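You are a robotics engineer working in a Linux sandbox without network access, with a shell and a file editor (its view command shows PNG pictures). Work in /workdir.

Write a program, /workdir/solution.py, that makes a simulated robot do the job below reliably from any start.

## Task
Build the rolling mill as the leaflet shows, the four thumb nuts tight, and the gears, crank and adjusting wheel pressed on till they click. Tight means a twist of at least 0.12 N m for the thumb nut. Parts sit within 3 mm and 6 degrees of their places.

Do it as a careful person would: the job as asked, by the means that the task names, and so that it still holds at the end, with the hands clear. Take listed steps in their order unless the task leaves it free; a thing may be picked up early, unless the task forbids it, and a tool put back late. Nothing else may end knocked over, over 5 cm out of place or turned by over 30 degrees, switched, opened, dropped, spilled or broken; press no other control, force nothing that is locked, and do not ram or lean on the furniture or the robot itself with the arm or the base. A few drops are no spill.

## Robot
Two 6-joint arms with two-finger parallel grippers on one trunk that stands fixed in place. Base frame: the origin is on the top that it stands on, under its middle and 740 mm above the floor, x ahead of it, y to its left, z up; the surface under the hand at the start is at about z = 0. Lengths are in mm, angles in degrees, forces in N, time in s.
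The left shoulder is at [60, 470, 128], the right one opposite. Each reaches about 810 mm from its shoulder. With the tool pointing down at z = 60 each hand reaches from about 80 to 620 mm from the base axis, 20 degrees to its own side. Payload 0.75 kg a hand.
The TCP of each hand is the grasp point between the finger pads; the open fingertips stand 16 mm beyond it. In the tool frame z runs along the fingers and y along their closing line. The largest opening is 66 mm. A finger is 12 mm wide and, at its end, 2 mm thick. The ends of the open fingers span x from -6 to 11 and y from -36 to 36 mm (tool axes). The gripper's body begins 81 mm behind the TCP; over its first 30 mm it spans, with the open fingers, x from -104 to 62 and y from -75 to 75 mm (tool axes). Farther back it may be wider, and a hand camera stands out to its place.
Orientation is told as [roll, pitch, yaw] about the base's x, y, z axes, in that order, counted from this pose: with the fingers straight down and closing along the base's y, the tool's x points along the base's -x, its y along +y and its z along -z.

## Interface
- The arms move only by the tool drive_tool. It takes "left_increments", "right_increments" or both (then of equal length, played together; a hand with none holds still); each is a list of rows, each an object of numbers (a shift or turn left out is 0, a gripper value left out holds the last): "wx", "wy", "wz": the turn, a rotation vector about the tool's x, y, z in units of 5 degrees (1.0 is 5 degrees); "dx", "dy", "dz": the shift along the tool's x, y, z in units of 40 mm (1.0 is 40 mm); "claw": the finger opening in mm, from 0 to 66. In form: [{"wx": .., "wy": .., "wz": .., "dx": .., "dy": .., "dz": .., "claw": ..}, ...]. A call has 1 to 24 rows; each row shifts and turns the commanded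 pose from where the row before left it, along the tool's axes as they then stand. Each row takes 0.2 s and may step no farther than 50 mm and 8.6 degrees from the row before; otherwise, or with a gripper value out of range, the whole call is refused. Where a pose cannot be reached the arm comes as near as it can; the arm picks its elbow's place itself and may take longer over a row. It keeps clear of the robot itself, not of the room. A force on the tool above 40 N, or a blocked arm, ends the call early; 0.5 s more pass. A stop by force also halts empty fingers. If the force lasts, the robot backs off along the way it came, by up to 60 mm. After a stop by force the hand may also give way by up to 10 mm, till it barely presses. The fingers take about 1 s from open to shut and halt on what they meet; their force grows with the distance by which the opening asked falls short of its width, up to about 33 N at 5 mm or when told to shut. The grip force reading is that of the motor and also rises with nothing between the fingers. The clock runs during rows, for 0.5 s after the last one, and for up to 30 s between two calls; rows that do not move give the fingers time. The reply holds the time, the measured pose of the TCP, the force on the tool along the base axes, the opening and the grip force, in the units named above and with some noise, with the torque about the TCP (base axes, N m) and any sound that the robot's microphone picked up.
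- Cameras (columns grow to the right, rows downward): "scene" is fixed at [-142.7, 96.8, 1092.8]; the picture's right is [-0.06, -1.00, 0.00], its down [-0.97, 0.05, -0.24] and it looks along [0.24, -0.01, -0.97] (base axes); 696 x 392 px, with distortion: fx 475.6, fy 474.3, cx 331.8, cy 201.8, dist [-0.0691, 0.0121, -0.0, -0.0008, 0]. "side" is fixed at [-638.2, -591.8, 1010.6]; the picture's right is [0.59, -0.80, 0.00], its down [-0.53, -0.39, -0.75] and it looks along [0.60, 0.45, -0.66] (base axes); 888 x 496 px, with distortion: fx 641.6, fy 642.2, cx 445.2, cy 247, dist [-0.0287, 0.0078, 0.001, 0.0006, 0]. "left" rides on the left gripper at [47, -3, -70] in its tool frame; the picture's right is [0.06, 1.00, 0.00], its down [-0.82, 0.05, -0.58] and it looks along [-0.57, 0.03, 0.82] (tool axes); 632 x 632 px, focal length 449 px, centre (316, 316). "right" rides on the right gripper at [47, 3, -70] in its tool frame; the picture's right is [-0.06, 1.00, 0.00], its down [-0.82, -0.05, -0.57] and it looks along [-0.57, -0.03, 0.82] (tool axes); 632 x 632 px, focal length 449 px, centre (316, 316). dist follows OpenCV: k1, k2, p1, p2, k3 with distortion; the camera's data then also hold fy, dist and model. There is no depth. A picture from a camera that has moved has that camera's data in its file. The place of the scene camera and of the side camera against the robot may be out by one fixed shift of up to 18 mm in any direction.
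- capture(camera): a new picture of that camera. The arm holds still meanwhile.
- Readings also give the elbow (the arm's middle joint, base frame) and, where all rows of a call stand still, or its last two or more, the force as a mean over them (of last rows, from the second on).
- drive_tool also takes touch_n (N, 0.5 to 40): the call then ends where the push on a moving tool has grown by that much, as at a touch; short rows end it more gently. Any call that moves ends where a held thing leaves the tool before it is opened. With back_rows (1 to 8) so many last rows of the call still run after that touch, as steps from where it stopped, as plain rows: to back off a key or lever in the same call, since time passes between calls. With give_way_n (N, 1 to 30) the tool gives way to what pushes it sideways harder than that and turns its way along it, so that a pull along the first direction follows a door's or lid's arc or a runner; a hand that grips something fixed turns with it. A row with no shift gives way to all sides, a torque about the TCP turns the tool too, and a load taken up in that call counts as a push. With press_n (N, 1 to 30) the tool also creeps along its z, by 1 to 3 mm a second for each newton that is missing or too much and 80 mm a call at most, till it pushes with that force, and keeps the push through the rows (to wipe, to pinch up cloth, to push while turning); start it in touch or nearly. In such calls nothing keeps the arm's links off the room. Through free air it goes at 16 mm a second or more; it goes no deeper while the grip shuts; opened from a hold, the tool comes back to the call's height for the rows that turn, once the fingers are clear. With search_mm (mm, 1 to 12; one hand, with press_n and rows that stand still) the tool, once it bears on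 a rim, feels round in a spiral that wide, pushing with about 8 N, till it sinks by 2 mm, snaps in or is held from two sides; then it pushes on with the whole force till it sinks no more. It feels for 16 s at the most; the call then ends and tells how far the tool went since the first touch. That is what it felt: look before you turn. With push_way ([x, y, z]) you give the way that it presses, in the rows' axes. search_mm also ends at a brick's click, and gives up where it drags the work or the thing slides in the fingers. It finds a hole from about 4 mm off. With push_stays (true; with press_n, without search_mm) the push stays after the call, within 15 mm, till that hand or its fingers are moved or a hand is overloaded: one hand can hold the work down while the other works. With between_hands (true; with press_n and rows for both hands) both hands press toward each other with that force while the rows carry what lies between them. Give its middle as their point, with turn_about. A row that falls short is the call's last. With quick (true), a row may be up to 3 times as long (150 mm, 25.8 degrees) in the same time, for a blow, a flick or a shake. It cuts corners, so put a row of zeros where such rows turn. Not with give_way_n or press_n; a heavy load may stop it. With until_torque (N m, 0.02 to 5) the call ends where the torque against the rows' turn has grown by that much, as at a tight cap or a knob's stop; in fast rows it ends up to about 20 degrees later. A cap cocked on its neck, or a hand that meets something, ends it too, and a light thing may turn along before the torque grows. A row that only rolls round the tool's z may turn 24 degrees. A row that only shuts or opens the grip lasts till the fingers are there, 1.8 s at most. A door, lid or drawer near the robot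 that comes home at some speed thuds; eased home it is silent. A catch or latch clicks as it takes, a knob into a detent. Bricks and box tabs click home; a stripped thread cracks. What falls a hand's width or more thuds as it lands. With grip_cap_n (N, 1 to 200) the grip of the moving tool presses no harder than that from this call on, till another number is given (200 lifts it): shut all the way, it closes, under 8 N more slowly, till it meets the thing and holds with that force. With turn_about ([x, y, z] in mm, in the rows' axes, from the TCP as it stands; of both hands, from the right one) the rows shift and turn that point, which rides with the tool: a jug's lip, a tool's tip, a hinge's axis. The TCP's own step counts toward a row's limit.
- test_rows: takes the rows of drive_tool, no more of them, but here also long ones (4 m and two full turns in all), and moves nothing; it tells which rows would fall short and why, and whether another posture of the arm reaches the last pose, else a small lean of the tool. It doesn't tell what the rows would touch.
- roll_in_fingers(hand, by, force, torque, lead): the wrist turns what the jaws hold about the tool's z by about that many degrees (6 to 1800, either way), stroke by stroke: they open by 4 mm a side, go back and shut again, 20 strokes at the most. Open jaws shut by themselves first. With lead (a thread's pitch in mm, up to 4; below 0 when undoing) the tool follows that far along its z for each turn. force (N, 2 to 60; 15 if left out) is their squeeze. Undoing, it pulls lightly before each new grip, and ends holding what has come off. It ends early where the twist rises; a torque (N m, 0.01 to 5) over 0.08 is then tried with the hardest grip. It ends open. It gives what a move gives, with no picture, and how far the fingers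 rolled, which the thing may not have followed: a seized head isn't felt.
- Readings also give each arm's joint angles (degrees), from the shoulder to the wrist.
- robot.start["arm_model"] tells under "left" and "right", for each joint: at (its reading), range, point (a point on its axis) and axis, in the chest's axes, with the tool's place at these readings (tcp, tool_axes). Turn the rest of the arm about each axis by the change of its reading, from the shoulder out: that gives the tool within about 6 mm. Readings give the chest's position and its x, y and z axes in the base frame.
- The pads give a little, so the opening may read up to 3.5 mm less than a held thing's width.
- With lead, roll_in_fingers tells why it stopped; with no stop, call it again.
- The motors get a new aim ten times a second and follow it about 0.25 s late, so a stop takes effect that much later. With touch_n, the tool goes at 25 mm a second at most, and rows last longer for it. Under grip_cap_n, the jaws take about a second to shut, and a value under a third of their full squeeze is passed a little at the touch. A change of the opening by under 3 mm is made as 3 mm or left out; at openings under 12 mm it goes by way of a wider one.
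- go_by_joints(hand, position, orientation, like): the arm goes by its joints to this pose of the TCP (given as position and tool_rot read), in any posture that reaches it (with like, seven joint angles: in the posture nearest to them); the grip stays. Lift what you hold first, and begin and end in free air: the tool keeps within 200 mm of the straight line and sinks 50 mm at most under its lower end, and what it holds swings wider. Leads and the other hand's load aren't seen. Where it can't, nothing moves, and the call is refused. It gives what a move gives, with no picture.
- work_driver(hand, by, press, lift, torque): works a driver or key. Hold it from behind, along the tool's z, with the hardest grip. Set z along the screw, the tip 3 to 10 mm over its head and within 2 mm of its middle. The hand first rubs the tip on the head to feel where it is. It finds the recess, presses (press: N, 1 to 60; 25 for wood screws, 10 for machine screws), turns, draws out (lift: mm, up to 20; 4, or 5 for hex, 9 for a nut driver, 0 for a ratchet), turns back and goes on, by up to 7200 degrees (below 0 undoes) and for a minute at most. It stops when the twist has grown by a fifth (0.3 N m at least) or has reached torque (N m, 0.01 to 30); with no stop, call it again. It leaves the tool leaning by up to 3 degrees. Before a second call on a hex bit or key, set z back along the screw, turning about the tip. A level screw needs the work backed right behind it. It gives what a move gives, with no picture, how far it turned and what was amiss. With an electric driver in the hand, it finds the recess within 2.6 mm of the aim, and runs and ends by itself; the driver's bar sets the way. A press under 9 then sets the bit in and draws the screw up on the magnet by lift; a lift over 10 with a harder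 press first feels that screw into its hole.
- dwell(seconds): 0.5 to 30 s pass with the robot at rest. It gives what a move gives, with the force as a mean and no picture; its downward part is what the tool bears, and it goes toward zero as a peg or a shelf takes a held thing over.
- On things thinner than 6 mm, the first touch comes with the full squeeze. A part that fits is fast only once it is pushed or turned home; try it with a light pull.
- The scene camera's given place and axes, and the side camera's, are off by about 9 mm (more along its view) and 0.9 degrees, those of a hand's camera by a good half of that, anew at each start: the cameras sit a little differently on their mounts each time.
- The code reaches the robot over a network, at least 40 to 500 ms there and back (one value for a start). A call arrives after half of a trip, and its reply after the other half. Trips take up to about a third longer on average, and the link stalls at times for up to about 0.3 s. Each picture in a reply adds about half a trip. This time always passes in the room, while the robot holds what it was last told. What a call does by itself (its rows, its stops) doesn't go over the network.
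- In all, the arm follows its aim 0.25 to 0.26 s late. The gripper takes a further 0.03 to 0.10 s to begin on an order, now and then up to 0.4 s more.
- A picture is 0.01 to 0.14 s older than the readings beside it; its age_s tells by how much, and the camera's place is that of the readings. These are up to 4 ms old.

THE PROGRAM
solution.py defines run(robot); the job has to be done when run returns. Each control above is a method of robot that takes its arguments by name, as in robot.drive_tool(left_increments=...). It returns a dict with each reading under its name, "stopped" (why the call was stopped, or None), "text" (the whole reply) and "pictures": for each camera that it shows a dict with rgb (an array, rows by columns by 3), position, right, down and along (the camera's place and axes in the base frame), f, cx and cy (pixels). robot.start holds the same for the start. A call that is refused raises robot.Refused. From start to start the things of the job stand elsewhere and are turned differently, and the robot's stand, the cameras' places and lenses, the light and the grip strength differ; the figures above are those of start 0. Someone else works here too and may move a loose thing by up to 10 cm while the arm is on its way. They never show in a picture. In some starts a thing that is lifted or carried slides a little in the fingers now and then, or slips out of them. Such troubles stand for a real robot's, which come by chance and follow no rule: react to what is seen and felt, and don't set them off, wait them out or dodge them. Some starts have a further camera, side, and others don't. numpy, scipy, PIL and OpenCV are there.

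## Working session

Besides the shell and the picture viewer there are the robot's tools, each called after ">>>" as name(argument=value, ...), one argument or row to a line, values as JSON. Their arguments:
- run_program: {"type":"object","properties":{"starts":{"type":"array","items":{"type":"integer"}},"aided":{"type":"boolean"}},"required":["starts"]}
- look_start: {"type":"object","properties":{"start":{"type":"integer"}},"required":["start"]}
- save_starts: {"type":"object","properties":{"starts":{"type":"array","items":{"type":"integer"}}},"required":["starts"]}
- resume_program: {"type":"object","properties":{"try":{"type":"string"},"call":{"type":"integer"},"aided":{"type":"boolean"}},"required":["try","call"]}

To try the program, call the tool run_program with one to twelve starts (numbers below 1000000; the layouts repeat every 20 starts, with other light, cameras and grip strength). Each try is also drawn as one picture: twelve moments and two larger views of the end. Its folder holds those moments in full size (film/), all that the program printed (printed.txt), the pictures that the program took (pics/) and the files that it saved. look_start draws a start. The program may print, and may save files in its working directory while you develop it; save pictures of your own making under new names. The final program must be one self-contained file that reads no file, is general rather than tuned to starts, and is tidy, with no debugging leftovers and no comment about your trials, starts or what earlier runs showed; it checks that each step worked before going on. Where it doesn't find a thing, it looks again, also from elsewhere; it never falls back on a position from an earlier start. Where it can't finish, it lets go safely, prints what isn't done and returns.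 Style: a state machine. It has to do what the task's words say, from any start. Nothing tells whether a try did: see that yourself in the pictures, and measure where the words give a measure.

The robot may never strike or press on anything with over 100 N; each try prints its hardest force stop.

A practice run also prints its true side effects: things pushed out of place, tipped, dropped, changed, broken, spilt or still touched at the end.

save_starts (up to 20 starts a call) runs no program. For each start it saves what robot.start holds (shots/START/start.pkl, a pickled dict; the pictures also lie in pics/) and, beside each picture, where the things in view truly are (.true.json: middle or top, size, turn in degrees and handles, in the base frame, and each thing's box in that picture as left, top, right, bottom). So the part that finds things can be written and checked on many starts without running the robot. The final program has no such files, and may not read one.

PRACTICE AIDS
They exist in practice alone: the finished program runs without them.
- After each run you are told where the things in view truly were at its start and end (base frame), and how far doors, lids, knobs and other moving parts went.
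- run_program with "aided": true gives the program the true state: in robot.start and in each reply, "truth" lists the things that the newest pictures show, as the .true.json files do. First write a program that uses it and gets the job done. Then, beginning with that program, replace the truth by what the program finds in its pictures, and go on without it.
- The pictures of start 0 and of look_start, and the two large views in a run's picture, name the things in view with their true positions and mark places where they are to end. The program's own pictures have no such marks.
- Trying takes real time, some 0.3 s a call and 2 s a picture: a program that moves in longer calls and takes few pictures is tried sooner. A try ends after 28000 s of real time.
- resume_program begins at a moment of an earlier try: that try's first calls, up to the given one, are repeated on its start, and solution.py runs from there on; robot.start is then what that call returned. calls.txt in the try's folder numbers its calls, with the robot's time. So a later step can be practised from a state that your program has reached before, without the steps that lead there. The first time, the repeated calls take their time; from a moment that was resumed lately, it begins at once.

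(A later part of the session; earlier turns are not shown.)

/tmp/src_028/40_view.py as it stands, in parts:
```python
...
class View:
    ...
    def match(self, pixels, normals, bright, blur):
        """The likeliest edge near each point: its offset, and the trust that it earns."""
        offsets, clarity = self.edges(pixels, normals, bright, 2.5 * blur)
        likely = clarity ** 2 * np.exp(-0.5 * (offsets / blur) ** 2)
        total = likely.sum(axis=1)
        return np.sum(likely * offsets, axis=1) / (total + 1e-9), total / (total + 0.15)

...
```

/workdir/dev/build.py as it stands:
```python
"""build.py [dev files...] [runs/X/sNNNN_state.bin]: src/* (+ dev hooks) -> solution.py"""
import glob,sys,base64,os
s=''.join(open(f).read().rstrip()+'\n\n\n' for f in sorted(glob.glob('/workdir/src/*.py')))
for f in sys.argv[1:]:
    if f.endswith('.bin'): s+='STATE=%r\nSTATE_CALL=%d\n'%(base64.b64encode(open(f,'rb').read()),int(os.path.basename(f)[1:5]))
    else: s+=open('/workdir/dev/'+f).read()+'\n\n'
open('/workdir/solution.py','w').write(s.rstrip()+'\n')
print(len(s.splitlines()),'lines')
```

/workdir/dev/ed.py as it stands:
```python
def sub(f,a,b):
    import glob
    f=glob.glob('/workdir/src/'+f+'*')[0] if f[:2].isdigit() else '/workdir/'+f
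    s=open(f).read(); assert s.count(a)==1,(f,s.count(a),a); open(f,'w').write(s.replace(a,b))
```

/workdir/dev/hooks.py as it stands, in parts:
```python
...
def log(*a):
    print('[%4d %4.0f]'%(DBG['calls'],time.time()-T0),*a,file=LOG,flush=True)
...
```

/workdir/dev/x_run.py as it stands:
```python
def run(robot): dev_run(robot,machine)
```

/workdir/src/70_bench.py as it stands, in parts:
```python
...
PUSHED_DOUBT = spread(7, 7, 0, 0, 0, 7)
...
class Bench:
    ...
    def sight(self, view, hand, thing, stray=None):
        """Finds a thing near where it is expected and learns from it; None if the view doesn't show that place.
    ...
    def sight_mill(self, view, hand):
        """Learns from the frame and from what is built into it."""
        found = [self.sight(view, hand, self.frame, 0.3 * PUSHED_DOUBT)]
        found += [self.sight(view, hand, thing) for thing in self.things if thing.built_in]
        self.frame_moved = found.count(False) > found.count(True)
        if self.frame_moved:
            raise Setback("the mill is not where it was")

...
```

```bash
cd /workdir; awk '/== insert gear/{c++} c>=1' runs/029_start28/log.txt | grep -v "sight . \(plain\|groov\|yoke\|spacer\|bottom\|pressure\|frame\|thumb\)" | grep -v "travel\|creep\|== reach\|== carry\|== grasp\|== align" | cut -c1-160 | head -150
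```

```text
[ 682 1558] == insert gear inhand [-1.51 -0.01 -0.25  0.29  0.25  0.1 ] off seat [ 0.08  0.27 31.63  0.14  0.12 -0.02]
[ 683 1559]      feed lag [-0.5 -1.3  0.9 -0.1  0.1 -0. ] dq [ 0.2 -0.2 -0.1  0.3  0.2 -0. ] F [-0.3, -2.2, 2.3]
[ 684 1561]      feed lag [ 0.4 -0.8  1.2  0.1 -0.1 -0. ] dq [ 0.3 -0.2 -0.2  0.2  0.5  0.1] F [-0.1, -5.2, 1.4]
[ 685 1566]      feed lag [ 1.  -0.2  0.1  0.3 -0.   0.2] dq [ 0.3 -0.2 -0.   0.4  0.5  0.1] F [0.0, -4.0, 2.3]
[ 686 1575]      feed lag [ 1.5  0.2 -0.2  0.2 -0.4 -0. ] dq [ 0.1 -0.1 -0.  -0.3  0.4  0.2] F [-0.2, -3.9, 1.7]
[ 687 1583]      feed lag [ 1.4  0.   0.2  0.2 -0.4 -0. ] dq [ 0.1 -0.1 -0.1 -0.3  0.5  0.2] F [-0.4, -4.1, 1.3]
[ 688 1589]      feed lag [ 1.4  0.1  0.7  0.1 -0.3  0.1] dq [ 0.2  0.1 -0.2 -0.2  0.4  0.3] F [-0.9, -7.9, 3.4]
[ 689 1591]    sight r gear True 0.54 1025 [ 0.06  0.06 -0.08 -0.01 -0.03 -0.01] alt 0.53
[ 689 1592] == shift_grip gear inhand [-1.54 -0.01 -0.31  0.31  0.23  0.12]
[ 690 1612]    bear 0 F [-1.3 -7.3  4.4] [ 0.78 -0.37 -0.64  0.28 -0.35  0.09]
[ 691 1615]    grip 40 -> 40.3 0.0 
[ 693 1621]    grip 23.6 -> 23.2 0.0 
[ 694 1625]      feed lag [ 1.2  2.8 -0.1  0.3 -0.5 -0.1] dq [-0.3  0.4 -0.2 -0.7  0.2  0.1] F [0.6, -2.5, 1.3]
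[ 695 1627]      feed lag [-1.5 -0.8  1.2 -0.  -0.  -0.2] dq [-0.1 -0.2 -0.3 -0.3  0.4  0.1] F [-1.1, -6.2, 2.5]
[ 695 1627] == press gear inhand [-3.81 -0.05  6.    0.31  0.23  0.12] off seat [-1.53 -0.8   0.5  -0.02 -0.03 -0.2 ]
[ 696 1637]    bear 2 F [ 0.1 -6.1 -0.9] [-1.86 -2.1   0.55 -0.28  0.11 -0.24]
[ 697 1648]    bear 4 F [-0.5 -8.3 -1. ] [-0.67 -2.6   0.39 -0.51 -0.25 -0.44]
[ 698 1659]    bear 6 F [ -2.2 -11.6  -0.4] [-0.59 -2.26  0.07 -0.42 -0.29 -0.42]
[ 699 1669]    bear 8 F [ -2.8 -16.7   1.7] [-0.29 -2.15 -0.17 -0.34 -0.35 -0.48]
[ 700 1678]   <drive_tool> heard: snap
[ 700 1678]    bear 10 F [ -1.1 -20.2   2.7] [ 2.   -1.64 -1.39 -0.32 -1.08 -0.7 ]
[ 700 1678] == release gear inhand [-3.81 -0.05  6.    0.31  0.23  0.12] off seat [ 2.   -1.64 -1.39 -0.32 -1.08 -0.7 ]
[ 701 1688]    bear 0 F [ 0.3 -7.   1.3] [ 0.17 -3.33 -1.07 -0.4  -0.8  -0.64]
[ 702 1692]    grip 42 -> 42.3 0.1 
[ 703 1693] == check gear 
[ 704 1694]    grip 66 -> 66.1 0.0 
[ 705 1696]    sight r gear True 0.52  974 [ 0.2   0.2  -1.72  0.27 -0.66  0.04] alt 0.52
[ 705 1696] == choose gear  off seat [ 0.14  0.15 -1.65  0.25 -0.63  0.04]
[ 708 1707]    sight r gear True 0.64  997 [ 3.02 -1.59 -1.1  -0.01 -0.09  0.01] alt 0.64
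[ 711 1710]    sight r gear True 0.56 1434 [ 0.36  0.14 -0.2  -0.03 -0.03 -0.04] alt 0.56
[ 716 1716]    grip 0 -> 31.3 32.5 
[ 718 1719]    sight r gear True 0.59 1408 [-1.06  0.62  0.49  0.48  0.87  0.09] alt 0.59
[ 721 1731]    sight r gear True 0.56 1411 [ 0.1   0.   -0.33 -0.47 -0.91  0.03] alt 0.56
[ 721 1732]    sight r gear True 0.55  977 [-0.17  0.23 -0.64 -0.46  0.26 -0.02] 
[ 725 1738]    sight r gear True 0.60 1415 [ 0.08 -0.06 -0.01 -0.25 -0.47 -0.  ] alt 0.60
[ 725 1738]    sight r gear True 0.54 1049 [-0.05 -0.15 -0.11 -0.49  0.34  0.  ] 
[ 729 1744] == insert gear inhand [-1.04 -0.01 -0.59  0.05  0.54 -0.1 ] off seat [ 0.08  0.42 15.12 -0.26 -0.11  0.37]
[ 730 1745]      feed lag [ 0.9 -0.9  0.4 -0.1 -0.1  0. ] dq [-0.  -0.1 -0.1 -0.  -0.   0.1] F [-0.7, -3.1, 1.4]
[ 731 1748]      feed lag [ 0.4 -0.4  0.7  0.1 -0.1 -0.1] dq [-0.1 -0.  -0.2 -0.4  0.2  0.1] F [0.0, -4.3, 1.6]
[ 732 1756]      feed lag [ 0.3  1.   0.9  0.2 -0.1 -0.1] dq [ 0.1  0.1 -0.2 -0.1  0.  -0. ] F [0.3, -3.7, -0.1]
[ 733 1763]      feed lag [ 0.8  1.3  0.7  0.3  0.  -0.2] dq [ 0.2 -0.1 -0.2 -0.1  0.4 -0. ] F [0.8, -4.7, 1.8]
[ 734 1770]      feed lag [ 0.5  1.   0.6  0.4 -0.1 -0.3] dq [-0.   0.  -0.2 -0.6  0.1  0. ] F [0.8, -5.6, 3.0]
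[ 735 1772]    sight r gear True 0.66 1415 [-0.1   0.04 -0.02  0.13  0.37  0.  ] alt 0.66
[ 735 1772]    sight r gear True 0.51  843 [ 0.54  0.95 -0.16 -0.02  0.22  0.  ] 
[ 735 1773] == shift_grip gear inhand [-1.02 -0.02 -0.62 -0.02  0.15 -0.12]
[ 736 1789]    bear 0 F [ 0.3 -7.   3. ] [ 0.15  0.93 -1.05  0.82  0.27 -0.41]
[ 737 1793]    grip 40 -> 40.3 0.2 
[ 739 1796]    grip 23.6 -> 23.2 0.1 
[ 740 1797]      feed lag [-2.5  1.9  0.6  0.4  0.1 -0.5] dq [-0.   0.6 -0.1 -0.1 -0.2 -0.6] F [-0.4, -3.9, 1.8]
[ 741 1801]      feed lag [-0.1  0.7  1.5  0.5 -0.1 -0.7] dq [ 0.   0.2 -0.3 -0.4  0.3 -0.5] F [-1.6, -11.6, 5.1]
[ 741 1801] == press gear inhand [-2.62 -0.01  5.88 -0.02  0.15 -0.12] off seat [-0.15  0.72  0.34  0.46 -0.07 -0.7 ]
[ 742 1811]    bear 2 F [ -0.7 -11.1   2.2] [ 0.38  0.49  0.38  0.35 -0.24 -0.66]
[ 743 1820]    bear 4 F [ -1.7 -16.2   1.3] [ 0.36  0.52  0.16  0.4  -0.15 -0.64]
[ 744 1829]    bear 6 F [ -1.4 -16.2   1.7] [ 0.14  0.89 -0.97  0.8  -0.29 -0.94]
[ 745 1837]   <drive_tool> heard: snap
[ 745 1837]    bear 8 F [ -2.5 -28.4   5.3] [ 0.03  0.92 -1.37  0.8  -0.29 -0.94]
[ 745 1837] == release gear inhand [-2.62 -0.01  5.88 -0.02  0.15 -0.12] off seat [ 0.03  0.92 -1.37  0.8  -0.29 -0.94]
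[ 746 1846]    bear 0 F [ -1.8 -16.6   5.2] [-0.1   0.92 -1.36  0.96 -0.27 -1.11]
[ 747 1854]    grip 42 -> 42.3 0.0 
[ 748 1858] == check gear 
[ 749 1859]    grip 66 -> 66.1 0.0 
[ 750 1860]    sight r gear True 0.52 1010 [-0.16  0.08 -0.27 -0.13  0.06 -0.01] 
[ 750 1861]    sight r gear True 0.61 1343 [-0.21  0.05 -1.98  0.15  0.19  0.  ] alt 0.61
[ 750 1861] == choose crank  off seat [-0.16  0.03 -1.9   0.14  0.18  0.  ]
[ 753 1872]    sight r crank True 0.75 1009 [ 1.39  1.65  0.82 -0.14 -0.09  0.28] alt 0.75
[ 756 1876]    sight r crank True 0.74 1181 [ 0.25  0.21 -0.21 -0.   -0.04 -0.2 ] alt 0.75
[ 761 1880]    grip 0 -> 20.0 33.3 
[ 763 1883]    sight r crank True 0.75  946 [-0.29  0.12  0.63  0.73 -0.17  0.97] alt 0.75
[ 766 1895]    sight r crank True 0.68  940 [-0.34  0.02 -0.71  0.11  0.95  0.17] alt 0.68
[ 766 1895]    sight r gear False 0.29  148 [-0.01  0.16 -0.14  0.05  0.05  0.  ] 
[ 766 1895]    sight r gear False 0.41  382 [-0.39 -0.15  0.08 -0.1  -0.15  0.01] 
[ 770 1902]    sight r crank True 0.70  936 [-0.16  0.   -0.29  0.04  0.23 -0.04] alt 0.70
[ 770 1902]    sight r gear False 0.40  136 [-0.2   0.   -0.05  0.01 -0.03  0.  ] 
[ 770 1903]    sight r gear True 0.57  829 [-0.28 -0.17 -0.11 -0.19 -0.19  0.01] 
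[ 774 1909] == insert crank inhand [-0.29  0.26 -0.19  1.1  -1.02 -0.87] off seat [ 0.65 -0.52 17.73  0.06 -0.15  0.13]
[ 775 1910]      feed lag [ 1.5 -1.1  0.3 -0.3 -0.  -0.2] dq [ 0.1 -0.4 -0.   0.4  0.4 -0.2] F [-1.5, -2.6, 1.3]
[ 776 1916]      feed lag [ 1.7 -0.8  2.5 -0.3 -0.  -0.3] dq [ 0.4 -0.3 -0.4  0.6  0.7 -0.2] F [-2.6, -12.9, 3.8]
[ 777 1918]    sight r crank True 0.69  935 [0.02 0.03 0.27 0.06 0.31 0.07] alt 0.69
[ 777 1919]    sight r gear True 0.56 1083 [ 0.15 -0.2   0.22 -0.09 -0.06  0.  ] 
[ 777 1919] == wriggle crank inhand [-0.14  0.26 -0.38  1.17 -1.32 -0.92]
[ 778 1941]    bear 2 F [-1.5 -8.2 -1.2] [ 1.79 -0.83 15.56 -0.21 -0.18 -0.44]
[ 779 1954]    bear 4 F [ -1.  -11.8   1.3] [ 1.78 -0.76 15.43 -0.3  -0.17 -0.43]
[ 780 1969]    bear 5 F [ -1.8 -14.2   3.9] [ 1.76 -0.53 15.31 -0.2  -0.08 -0.5 ]
[ 781 1981]    bear 5 F [ -1.  -12.   -2.5] [ 1.79 -0.53 14.49  0.11 -0.08 -0.63]
[ 782 1995]    bear 5 F [ -6.9 -15.8   1.1] [ 1.5   0.32 14.52  0.43 -0.07 -0.78]
[ 783 2008]    bear 5 F [ 2.6 -8.7 -1.4] [ 1.98 -1.1  14.27 -0.21 -0.18 -0.44]
[ 784 2020]    bear 0 F [-0.9 -7.6  2.2] [ 1.9  -1.05 14.34 -0.45 -0.05 -0.77]
[ 784 2020] SETBACK wriggle crank Setback('the crank sticks on its shaft')
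[ 784 2020] == recover crank inhand [-0.14  0.26 -0.38  1.17 -1.32 -0.92]
[ 788 2029]    sight r crank True 0.67  936 [0.01 0.07 0.47 0.24 0.22 0.46] alt 0.68
[ 788 2029]    sight r gear False 0.21  103 [ 0.03  0.1  -0.21  0.02  0.02  0.  ] 
[ 788 2029]    sight r gear True 0.47  476 [ 0.21 -0.23  0.16 -0.    0.09  0.  ] 
[ 792 2037]    sight r crank True 0.68  934 [-0.33  0.09 -0.18  0.29 -0.45  0.85] alt 0.71
[ 792 2037]    sight r gear True 0.55  948 [-0.24  0.2  -0.08 -0.07 -0.02 -0.  ] 
[ 796 2043] == insert crank inhand [-0.42  0.41 -0.67  2.   -1.08 -2.02] off seat [ 0.77 -0.01 17.21  0.05 -0.21  0.  ]
[ 797 2044]      feed lag [-0.2  0.8  0.1  0.2 -0.1 -0.1] dq [ 0.1  0.1  0.  -0.  -0.2 -0.2] F [0.4, -3.3, 2.0]
[ 798 2047]      feed lag [-1.4  1.1 -0.6  0.1  0.1  0.1] dq [ 0.1  0.2  0.1 -0.  -0.2 -0.1] F [-0.9, -3.9, 1.4]
[ 799 2051]      feed lag [-1.2  1.2 -0.6  0.1  0.  -0. ] dq [ 0.1  0.2  0.2  0.1 -0.4 -0.2] F [-1.0, -3.8, 1.3]
[ 800 2059]      feed lag [-1.2  1.4  0.9  0.1  0.2 -0. ] dq [ 0.3  0.2 -0.2  0.2  0.2 -0.1] F [-1.7, -9.2, 2.7]
[ 801 2065]      feed lag [-0.6  1.4  2.9  0.3  0.  -0.1] dq [ 0.3  0.4 -0.5  0.   0.2 -0.1] F [-2.0, -14.3, 4.7]
[ 802 2067]    sight r crank True 0.69  933 [ 0.26 -0.07  0.7  -0.18 -0.22  0.71] alt 0.69
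[ 802 2068]    sight r gear False 0.41  123 [ 0.23  0.48 -0.19  0.03 -0.07  0.  ] 
[ 802 2068]    sight r gear True 0.63 1212 [-0.38  0.22  0.1   0.01  0.    0.  ] 
[ 802 2068] == press crank inhand [-0.16  0.48 -1.12  2.   -0.83 -2.73] off seat [-0.01  0.45  2.56  0.06 -0.29  0.53]
[ 803 2085]    bear 2 F [ -2.5 -11.7   4.4] [-0.36  1.04  1.76  0.12  0.06  0.19]
[ 804 2099]    bear 4 F [ -1.7 -13.2   1.9] [-0.26  1.12  1.76  0.15 -0.01 -0.03]
[ 805 2111]    bear 6 F [ -2.1 -15.2   1.5] [-0.39  1.22  1.52  0.16  0.11 -0.12]
[ 806 2122]    bear 8 F [ -3.7 -17.5   1.5] [-0.41  1.33  1.31  0.28  0.23 -0.23]
[ 807 2133]    bear 10 F [ -2.7 -18.    1.2] [-0.77  1.59  0.25  0.31  0.36 -0.41]
[ 808 2144]   <drive_tool> heard: snap
[ 808 2144]    bear 12 F [ -3.  -18.3  -2.4] [-1.06  1.69 -2.71  0.81  0.29 -0.63]
[ 808 2144] == release crank inhand [-0.16  0.48 -1.12  2.   -0.83 -2.73] off seat [-1.06  1.69 -2.71  0.81  0.29 -0.63]
[ 809 2154]    bear 0 F [-1.2 -4.7  1.3] [-1.13  1.44 -3.11  0.67  0.45 -0.87]
[ 810 2157]    grip 31.1 -> 31.3 0.1 
[ 811 2158] == check crank 
[ 812 2159]    grip 66 -> 66.1 0.0 
[ 813 2161]    sight r gear False 0.33  265 [ 0.5   0.3  -0.49  0.02 -0.03  0.  ] 
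[ 813 2161]    sight r gear True 0.60 1104 [-0.29  0.2  -0.3  -0.05 -0.02  0.  ] 
[ 813 2162]    sight r crank True 0.55 1043 [-0.27  0.3   1.93 -0.32  0.05 -0.35] alt 0.56
[ 813 2162] == choose adjusting wheel  off seat [-0.24  0.25  1.89 -0.32  0.03 -0.34]
[ 816 2172]    sight r adjusting wheel True 0.79 1527 [ 1.   -2.64 -1.25 -0.05 -0.18 -0.  ] alt 0.79
[ 819 2177]    sight r adjusting wheel True 0.79 1843 [ 0.29  0.03 -0.09 -0.1  -0.14 -0.09] alt 0.79
[ 824 2183]    grip 0 -> 41.5 32.7 
[ 826 2187]    sight r adjusting wheel True 0.74 1565 [ 1.14  1.48  0.7  -0.29 -0.11 -1.5 ] alt 0.74
[ 828 2195]    sight r adjusting wheel True 0.76 1610 [-0.08 -0.04 -3.53 -0.65  0.78 -1.36] alt 0.76
[ 831 2200]    sight r adjusting wheel True 0.77 1610 [ 0.17  0.15 -0.9  -0.07  0.01 -0.07] alt 0.76
[ 837 2210]    sight r adjusting wheel True 0.77 1610 [ 0.08  0.07 -0.24 -0.01 -0.01 -0.01] alt 0.77
[ 840 2215]    sight r adjusting wheel True 0.76 1610 [ 0.03  0.04 -0.07  0.01 -0.    0.  ] alt 0.76
[ 844 2221] == insert adjusting wheel inhand [-2.34 -0.13  2.97  0.04  1.17  2.89] off seat [ 0.36 -0.99 15.04 -0.09 -0.13  0.18]
[ 845 2222]      feed lag [-1.   0.4  0.7  0.3  0.2  0.2] dq [ 0.1  0.1 -0.1 -0.4 -0.   0.2] F [1.0, 6.9, 1.6]
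[ 846 2224]      feed lag [-0.   0.6  1.2  0.4  0.1  0.1] dq [ 0.1  0.1  0.1 -0.4  0.1  0.3] F [1.5, 8.3, 1.7]
[ 847 2234]      feed lag [ 0.4  0.2  2.2  0.5 -0.1 -0. ] dq [ 0.2  0.3 -0.1 -0.3  0.2  0.1] F [2.3, 9.0, 1.3]
[ 848 2243]      feed lag [ 0.3  0.   1.6  0.5 -0.  -0.1] dq [ 0.2  0.3 -0.1 -0.3  0.2  0.1] F [1.7, 8.3, 2.2]
[ 849 2250]      feed lag [ 0.4  0.3  2.8  0.5 -0.1 -0.1] dq [ 0.2  0.3  0.  -0.3  0.1  0. ] F [3.0, 9.0, 3.4]
[ 850 2257]      feed lag [ 0.4  0.4  5.2  0.9 -0.3 -0.3] dq [ 0.2  0.6 -0.1 -0.4  0.2 -0.1] F [0.5, 8.5, 3.7]
[ 851 2264]      feed lag [ 0.6  0.5  7.6  1.  -0.3 -0.3] dq [ 0.2  0.7  0.3 -0.4 -0.1 -0.1] F [1.3, 6.8, 5.5]
[ 852 2272]      feed lag [ 0.9  0.5 10.   1.1 -0.5 -0.3] dq [ 0.2  0.8  0.5 -0.4 -0.2 -0.1] F [1.5, 5.0, 7.1]
[ 853 2282]      feed lag [ 0.9  0.6 12.5  1.3 -0.7 -0.3] dq [ 0.2  1.1  0.5 -0.4 -0.2 -0.1] F [0.6, 4.6, 10.0]
[ 854 2284]    sight r adjusting wheel True 0.75 1610 [ 0.01 -0.04  0.01 -0.1  -0.01 -0.03] alt 0.75
[ 854 2285] == press adjusting wheel inhand [-2.36 -0.13  2.96  0.1   1.25  2.92] off seat [ 0.08  0.39  1.4   1.27 -0.8  -0.3 ]
[ 855 2303]    bear 2 F [ 0.7 -0.9 -4.8] [ 0.35  0.27  2.41  1.04 -0.46 -0.56]
[ 856 2314]    bear 4 F [ 1.7  1.9 -0.3] [ 0.39  0.16  2.46  0.79 -0.29 -0.53]
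[ 857 2325]    bear 6 F [0.9 4.8 2.8] [ 0.38  0.2   2.22  0.9  -0.12 -0.61]
[ 858 2340]    bear 8 F [0.7 1.  5.8] [ 0.32  0.24  1.68  0.8   0.07 -0.59]
[ 859 2351]    bear 10 F [ 1.3 -0.1 11.6] [ 0.33  0.19  1.32  0.76  0.21 -0.68]
[ 860 2360]    bear 12 F [ 1.5  1.9 15.5] [ 0.31  0.11  1.25  0.82  0.29 -0.67]
[ 861 2373]   <drive_tool> heard: snap
[ 861 2373]    bear 14 F [ 1.9  9.6 21.6] [ 0.93  0.03  0.31  0.85  0.15 -0.7 ]
[ 861 2373] == release adjusting wheel inhand [-2.36 -0.13  2.96  0.1   1.25  2.92] off seat [ 0.93  0.03  0.31  0.85  0.15 -0.7 ]
[ 862 2384]    bear 0 F [ 1.7  7.5 -1.5] [ 0.75  0.23  0.28  1.15  0.07 -0.82]
```

```bash
cd /workdir; grep -H "== choose adjusting wheel  off\|== release crank\|== press crank" runs/0[12]*/log.txt | cut -c1-200; tail -12 runs/029_start28/log.txt | cut -c1-150; ls runs/029_start28/ | head -30; ls runs/029_start28/film
```

```text
runs/027_start28/log.txt:[ 706  868] == press crank inhand [-2.67  0.15  0.8   0.21  2.61 -1.06] off seat [ 0.65  0.19  1.92  0.01 -0.37  0.36]
runs/027_start28/log.txt:[ 709  910] == release crank inhand [-2.67  0.15  0.8   0.21  2.61 -1.06] off seat [ 0.08  1.13 -0.05  0.66 -0.17 -0.14]
runs/027_start28/log.txt:[ 714  933] == choose adjusting wheel  off seat [ 0.65 -0.08 -0.19  0.43 -0.16  0.48]
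runs/029_start28/log.txt:[ 802 2068] == press crank inhand [-0.16  0.48 -1.12  2.   -0.83 -2.73] off seat [-0.01  0.45  2.56  0.06 -0.29  0.53]
runs/029_start28/log.txt:[ 808 2144] == release crank inhand [-0.16  0.48 -1.12  2.   -0.83 -2.73] off seat [-1.06  1.69 -2.71  0.81  0.29 -0.63]
runs/029_start28/log.txt:[ 813 2162] == choose adjusting wheel  off seat [-0.24  0.25  1.89 -0.32  0.03 -0.34]
[ 861 2373] == release adjusting wheel inhand [-2.36 -0.13  2.96  0.1   1.25  2.92] off seat [ 0.93  0.03  0.31  0.85  0.15 -0.7 ]
[ 862 2384]    bear 0 F [ 1.7  7.5 -1.5] [ 0.75  0.23  0.28  1.15  0.07 -0.82]
[ 863 2389]    grip 54 -> 54.2 0.0 
[ 864 2390] == check adjusting wheel 
[ 865 2391]    grip 66 -> 66.1 0.1 
[ 866 2393]    sight r frame True 0.78  719 [-0.3   0.16 -0.18  0.06 -0.03  0.1 ] alt 0.78
[ 866 2393]    sight r thumb nut True 0.77  534 [ 0.35 -0.01  0.3   0.04  0.13  0.  ] 
[ 866 2393]    sight r yoke True 0.65  564 [ 0.49 -0.27 -0.29 -0.02 -0.03 -0.14] 
[ 866 2394]    sight r adjusting wheel True 0.73 1856 [-0.09 -0.24  0.36 -0.38 -0.16 -0.78] alt 0.73
[ 866 2394] == choose   off seat [-0.06 -0.19  0.33 -0.37 -0.16 -0.77]
[ 866 2394] == finish  
[ 867 2398]    travel r [ 310. -400.  230.] off [ 0.02  1.74 -1.41 -0.08 -0.39 -0.15] q [ 18. -18. 109.  -4.  86.  17.]
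arm.pkl
calls.txt
film
film.png
log.txt
pics
printed.txt
s0494_screw.bin
s0657_choose.bin
s0659_reach.bin
s0671_carry.bin
s0673_align.bin
s0682_insert.bin
s0695_press.bin
s0705_choose.bin
s0705_reach.bin
s0718_carry.bin
s0720_align.bin
s0729_insert.bin
s0741_press.bin
s0750_choose.bin
s0750_reach.bin
s0763_carry.bin
s0765_align.bin
s0774_insert.bin
s0784_recover.bin
s0785_carry.bin
s0787_align.bin
s0796_insert.bin
s0802_press.bin
00_0s.png
01_80s.png
02_136s.png
03_189s.png
04_262s.png
05_324s.png
06_446s.png
07_549s.png
08_752s.png
09_1031s.png
10_1148s.png
11_1297s.png
```

View /workdir/runs/029_start28/v0813.jpg

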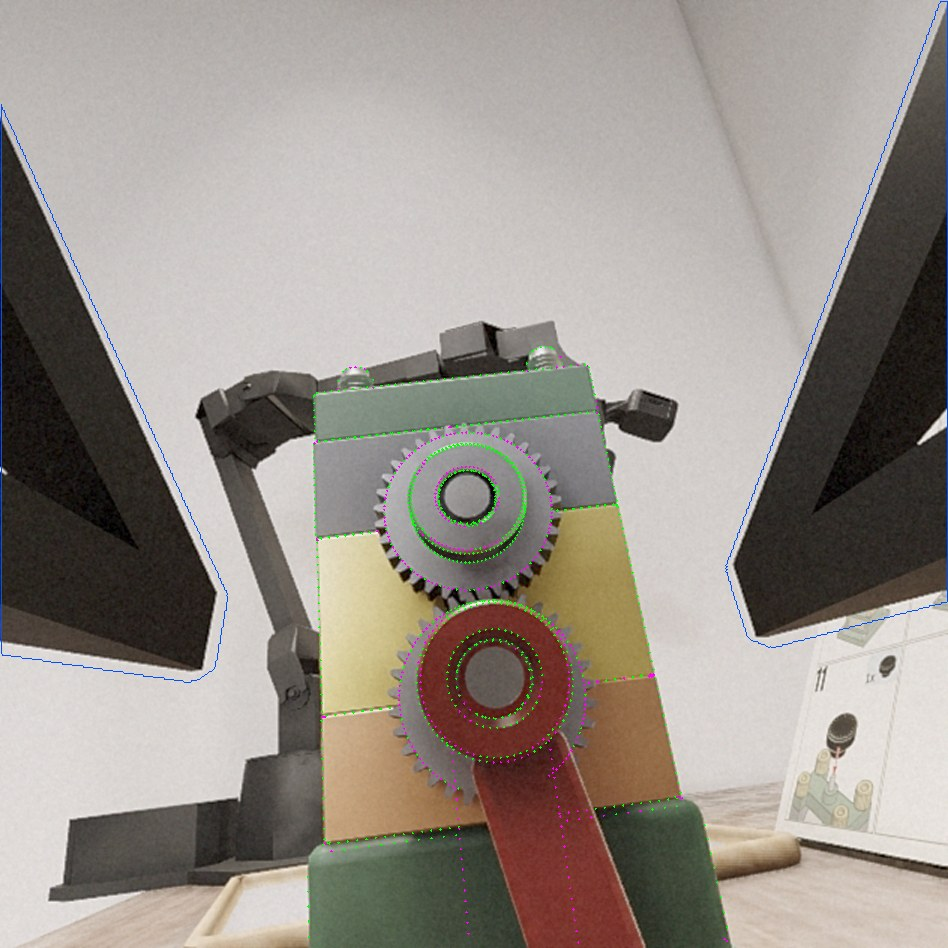

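View /workdir/runs/029_start28/film.png

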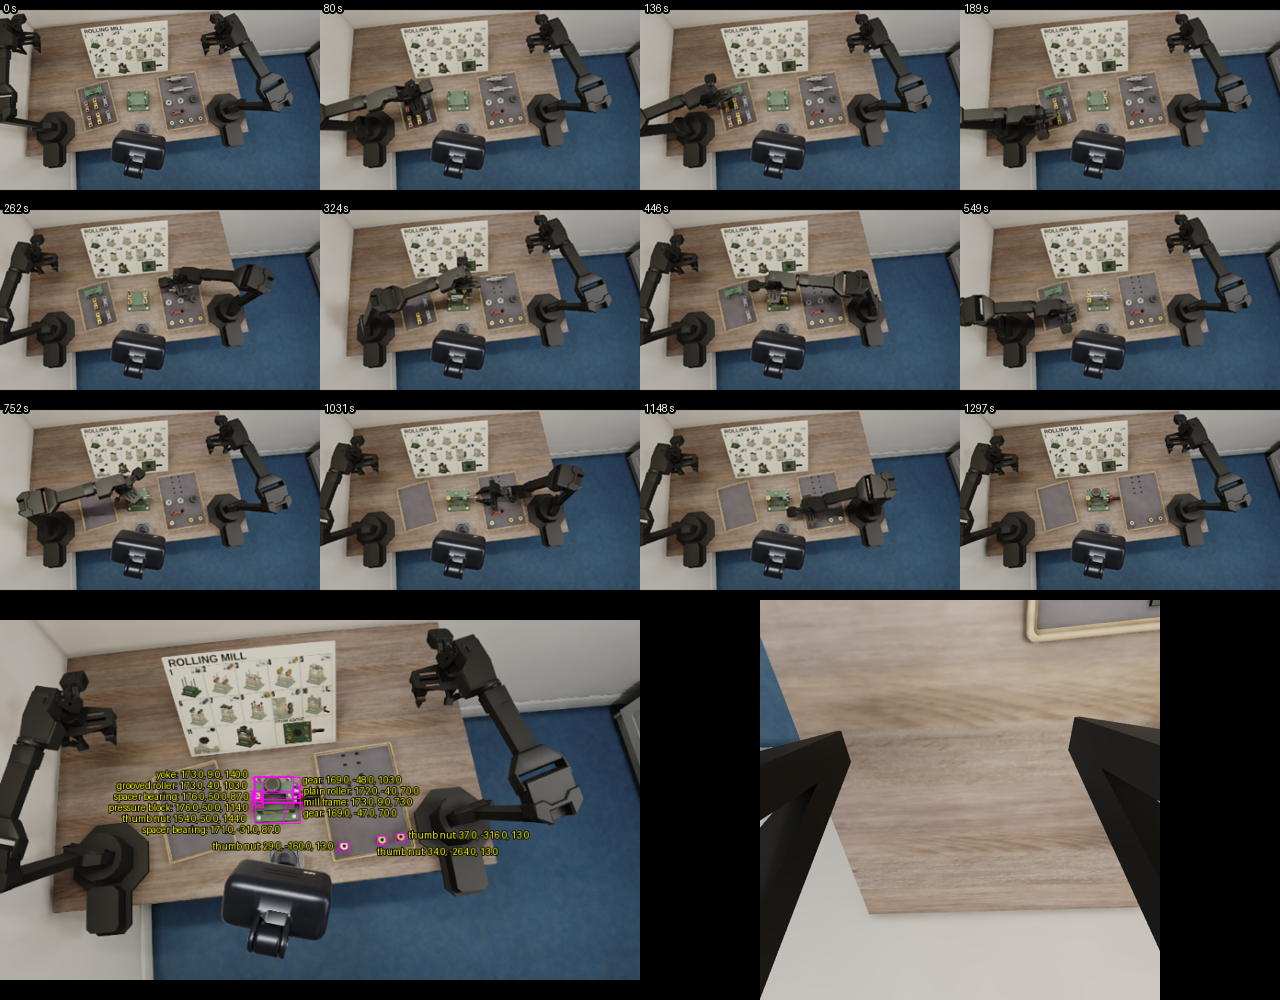

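```bash
cd /workdir; cat > dev/votes.py <<'E'
import re,sys,glob,collections
for f in sorted(glob.glob('/workdir/runs/%s_*/log.txt'%sys.argv[1])):
    V=collections.OrderedDict(); st=''
    for l in open(f):
        if '] == ' in l: st=' '.join(l.split('== ')[1].split()[:3])
        m=re.match(r'\[\s*(\d+)\s+\d+\]\s+sight . (.*?) (True|False) (\S+)\s+(\d+)',l)
        if m: V.setdefault((m[1],st),[]).append((m[2],m[3]=='True',m[4]))
    out=[]
    for (c,st),v in V.items():
        T=sum(x[1] for x in v); F=len(v)-T
        if F and T-F<=int(sys.argv[2]) and st.split()[0] not in('survey','search','reach'): out.append('%s %s %d/%d'%(c,st[:14],T,F))
    print(f.split('/')[-2],out[:12])
E
python3 dev/votes.py 029 3; python3 dev/votes.py 027 3; python3 dev/votes.py 028 2
```

```text
029_start28 ['766 align crank in 5/2']
027_start28 []
028_start42 []
028_start44 []
028_start45 ['139 align plain ro 2/1']
028_start46 ['519 screw thumb nu 0/2', '523 check thumb nu 0/2', '527 check thumb nu 1/1', '531 recover thumb  1/1', '539 tighten thumb  1/1', '546 tighten thumb  1/1', '553 tighten thumb  1/1', '561 tighten thumb  1/1', '570 tighten thumb  1/1', '580 tighten thumb  1/1', '587 tighten thumb  1/1', '594 tighten thumb  1/1']
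028_start47 ['142 align plain ro 2/1']
028_start50 []
028_start51 []
028_start53 ['135 align plain ro 2/1', '295 align grooved  2/1']
028_start55 ['129 align plain ro 2/1', '832 check thumb nu 0/2', '835 check thumb nu 0/2', '837 check thumb nu 1/1', '841 recover thumb  1/1', '848 recover thumb  1/1', '856 recover thumb  1/1', '864 recover thumb  1/1', '874 tighten thumb  1/1', '884 tighten thumb  1/1', '893 tighten thumb  1/1', '902 tighten thumb  1/1']
028_start56 []
028_start58 []
028_start59 []
```

```bash
cd /workdir; python3 - <<'E'
exec(open('dev/ed.py').read())
sub('70','found = [self.sight(view, hand, self.frame, 0.3 * PUSHED_DOUBT)]\n','found = [self.sight(view, hand, self.frame, 0.3 * PUSHED_DOUBT)] * 2\n')
E
python3 dev/build.py hooks.py x_run.py
```

```text
1943 lines
```

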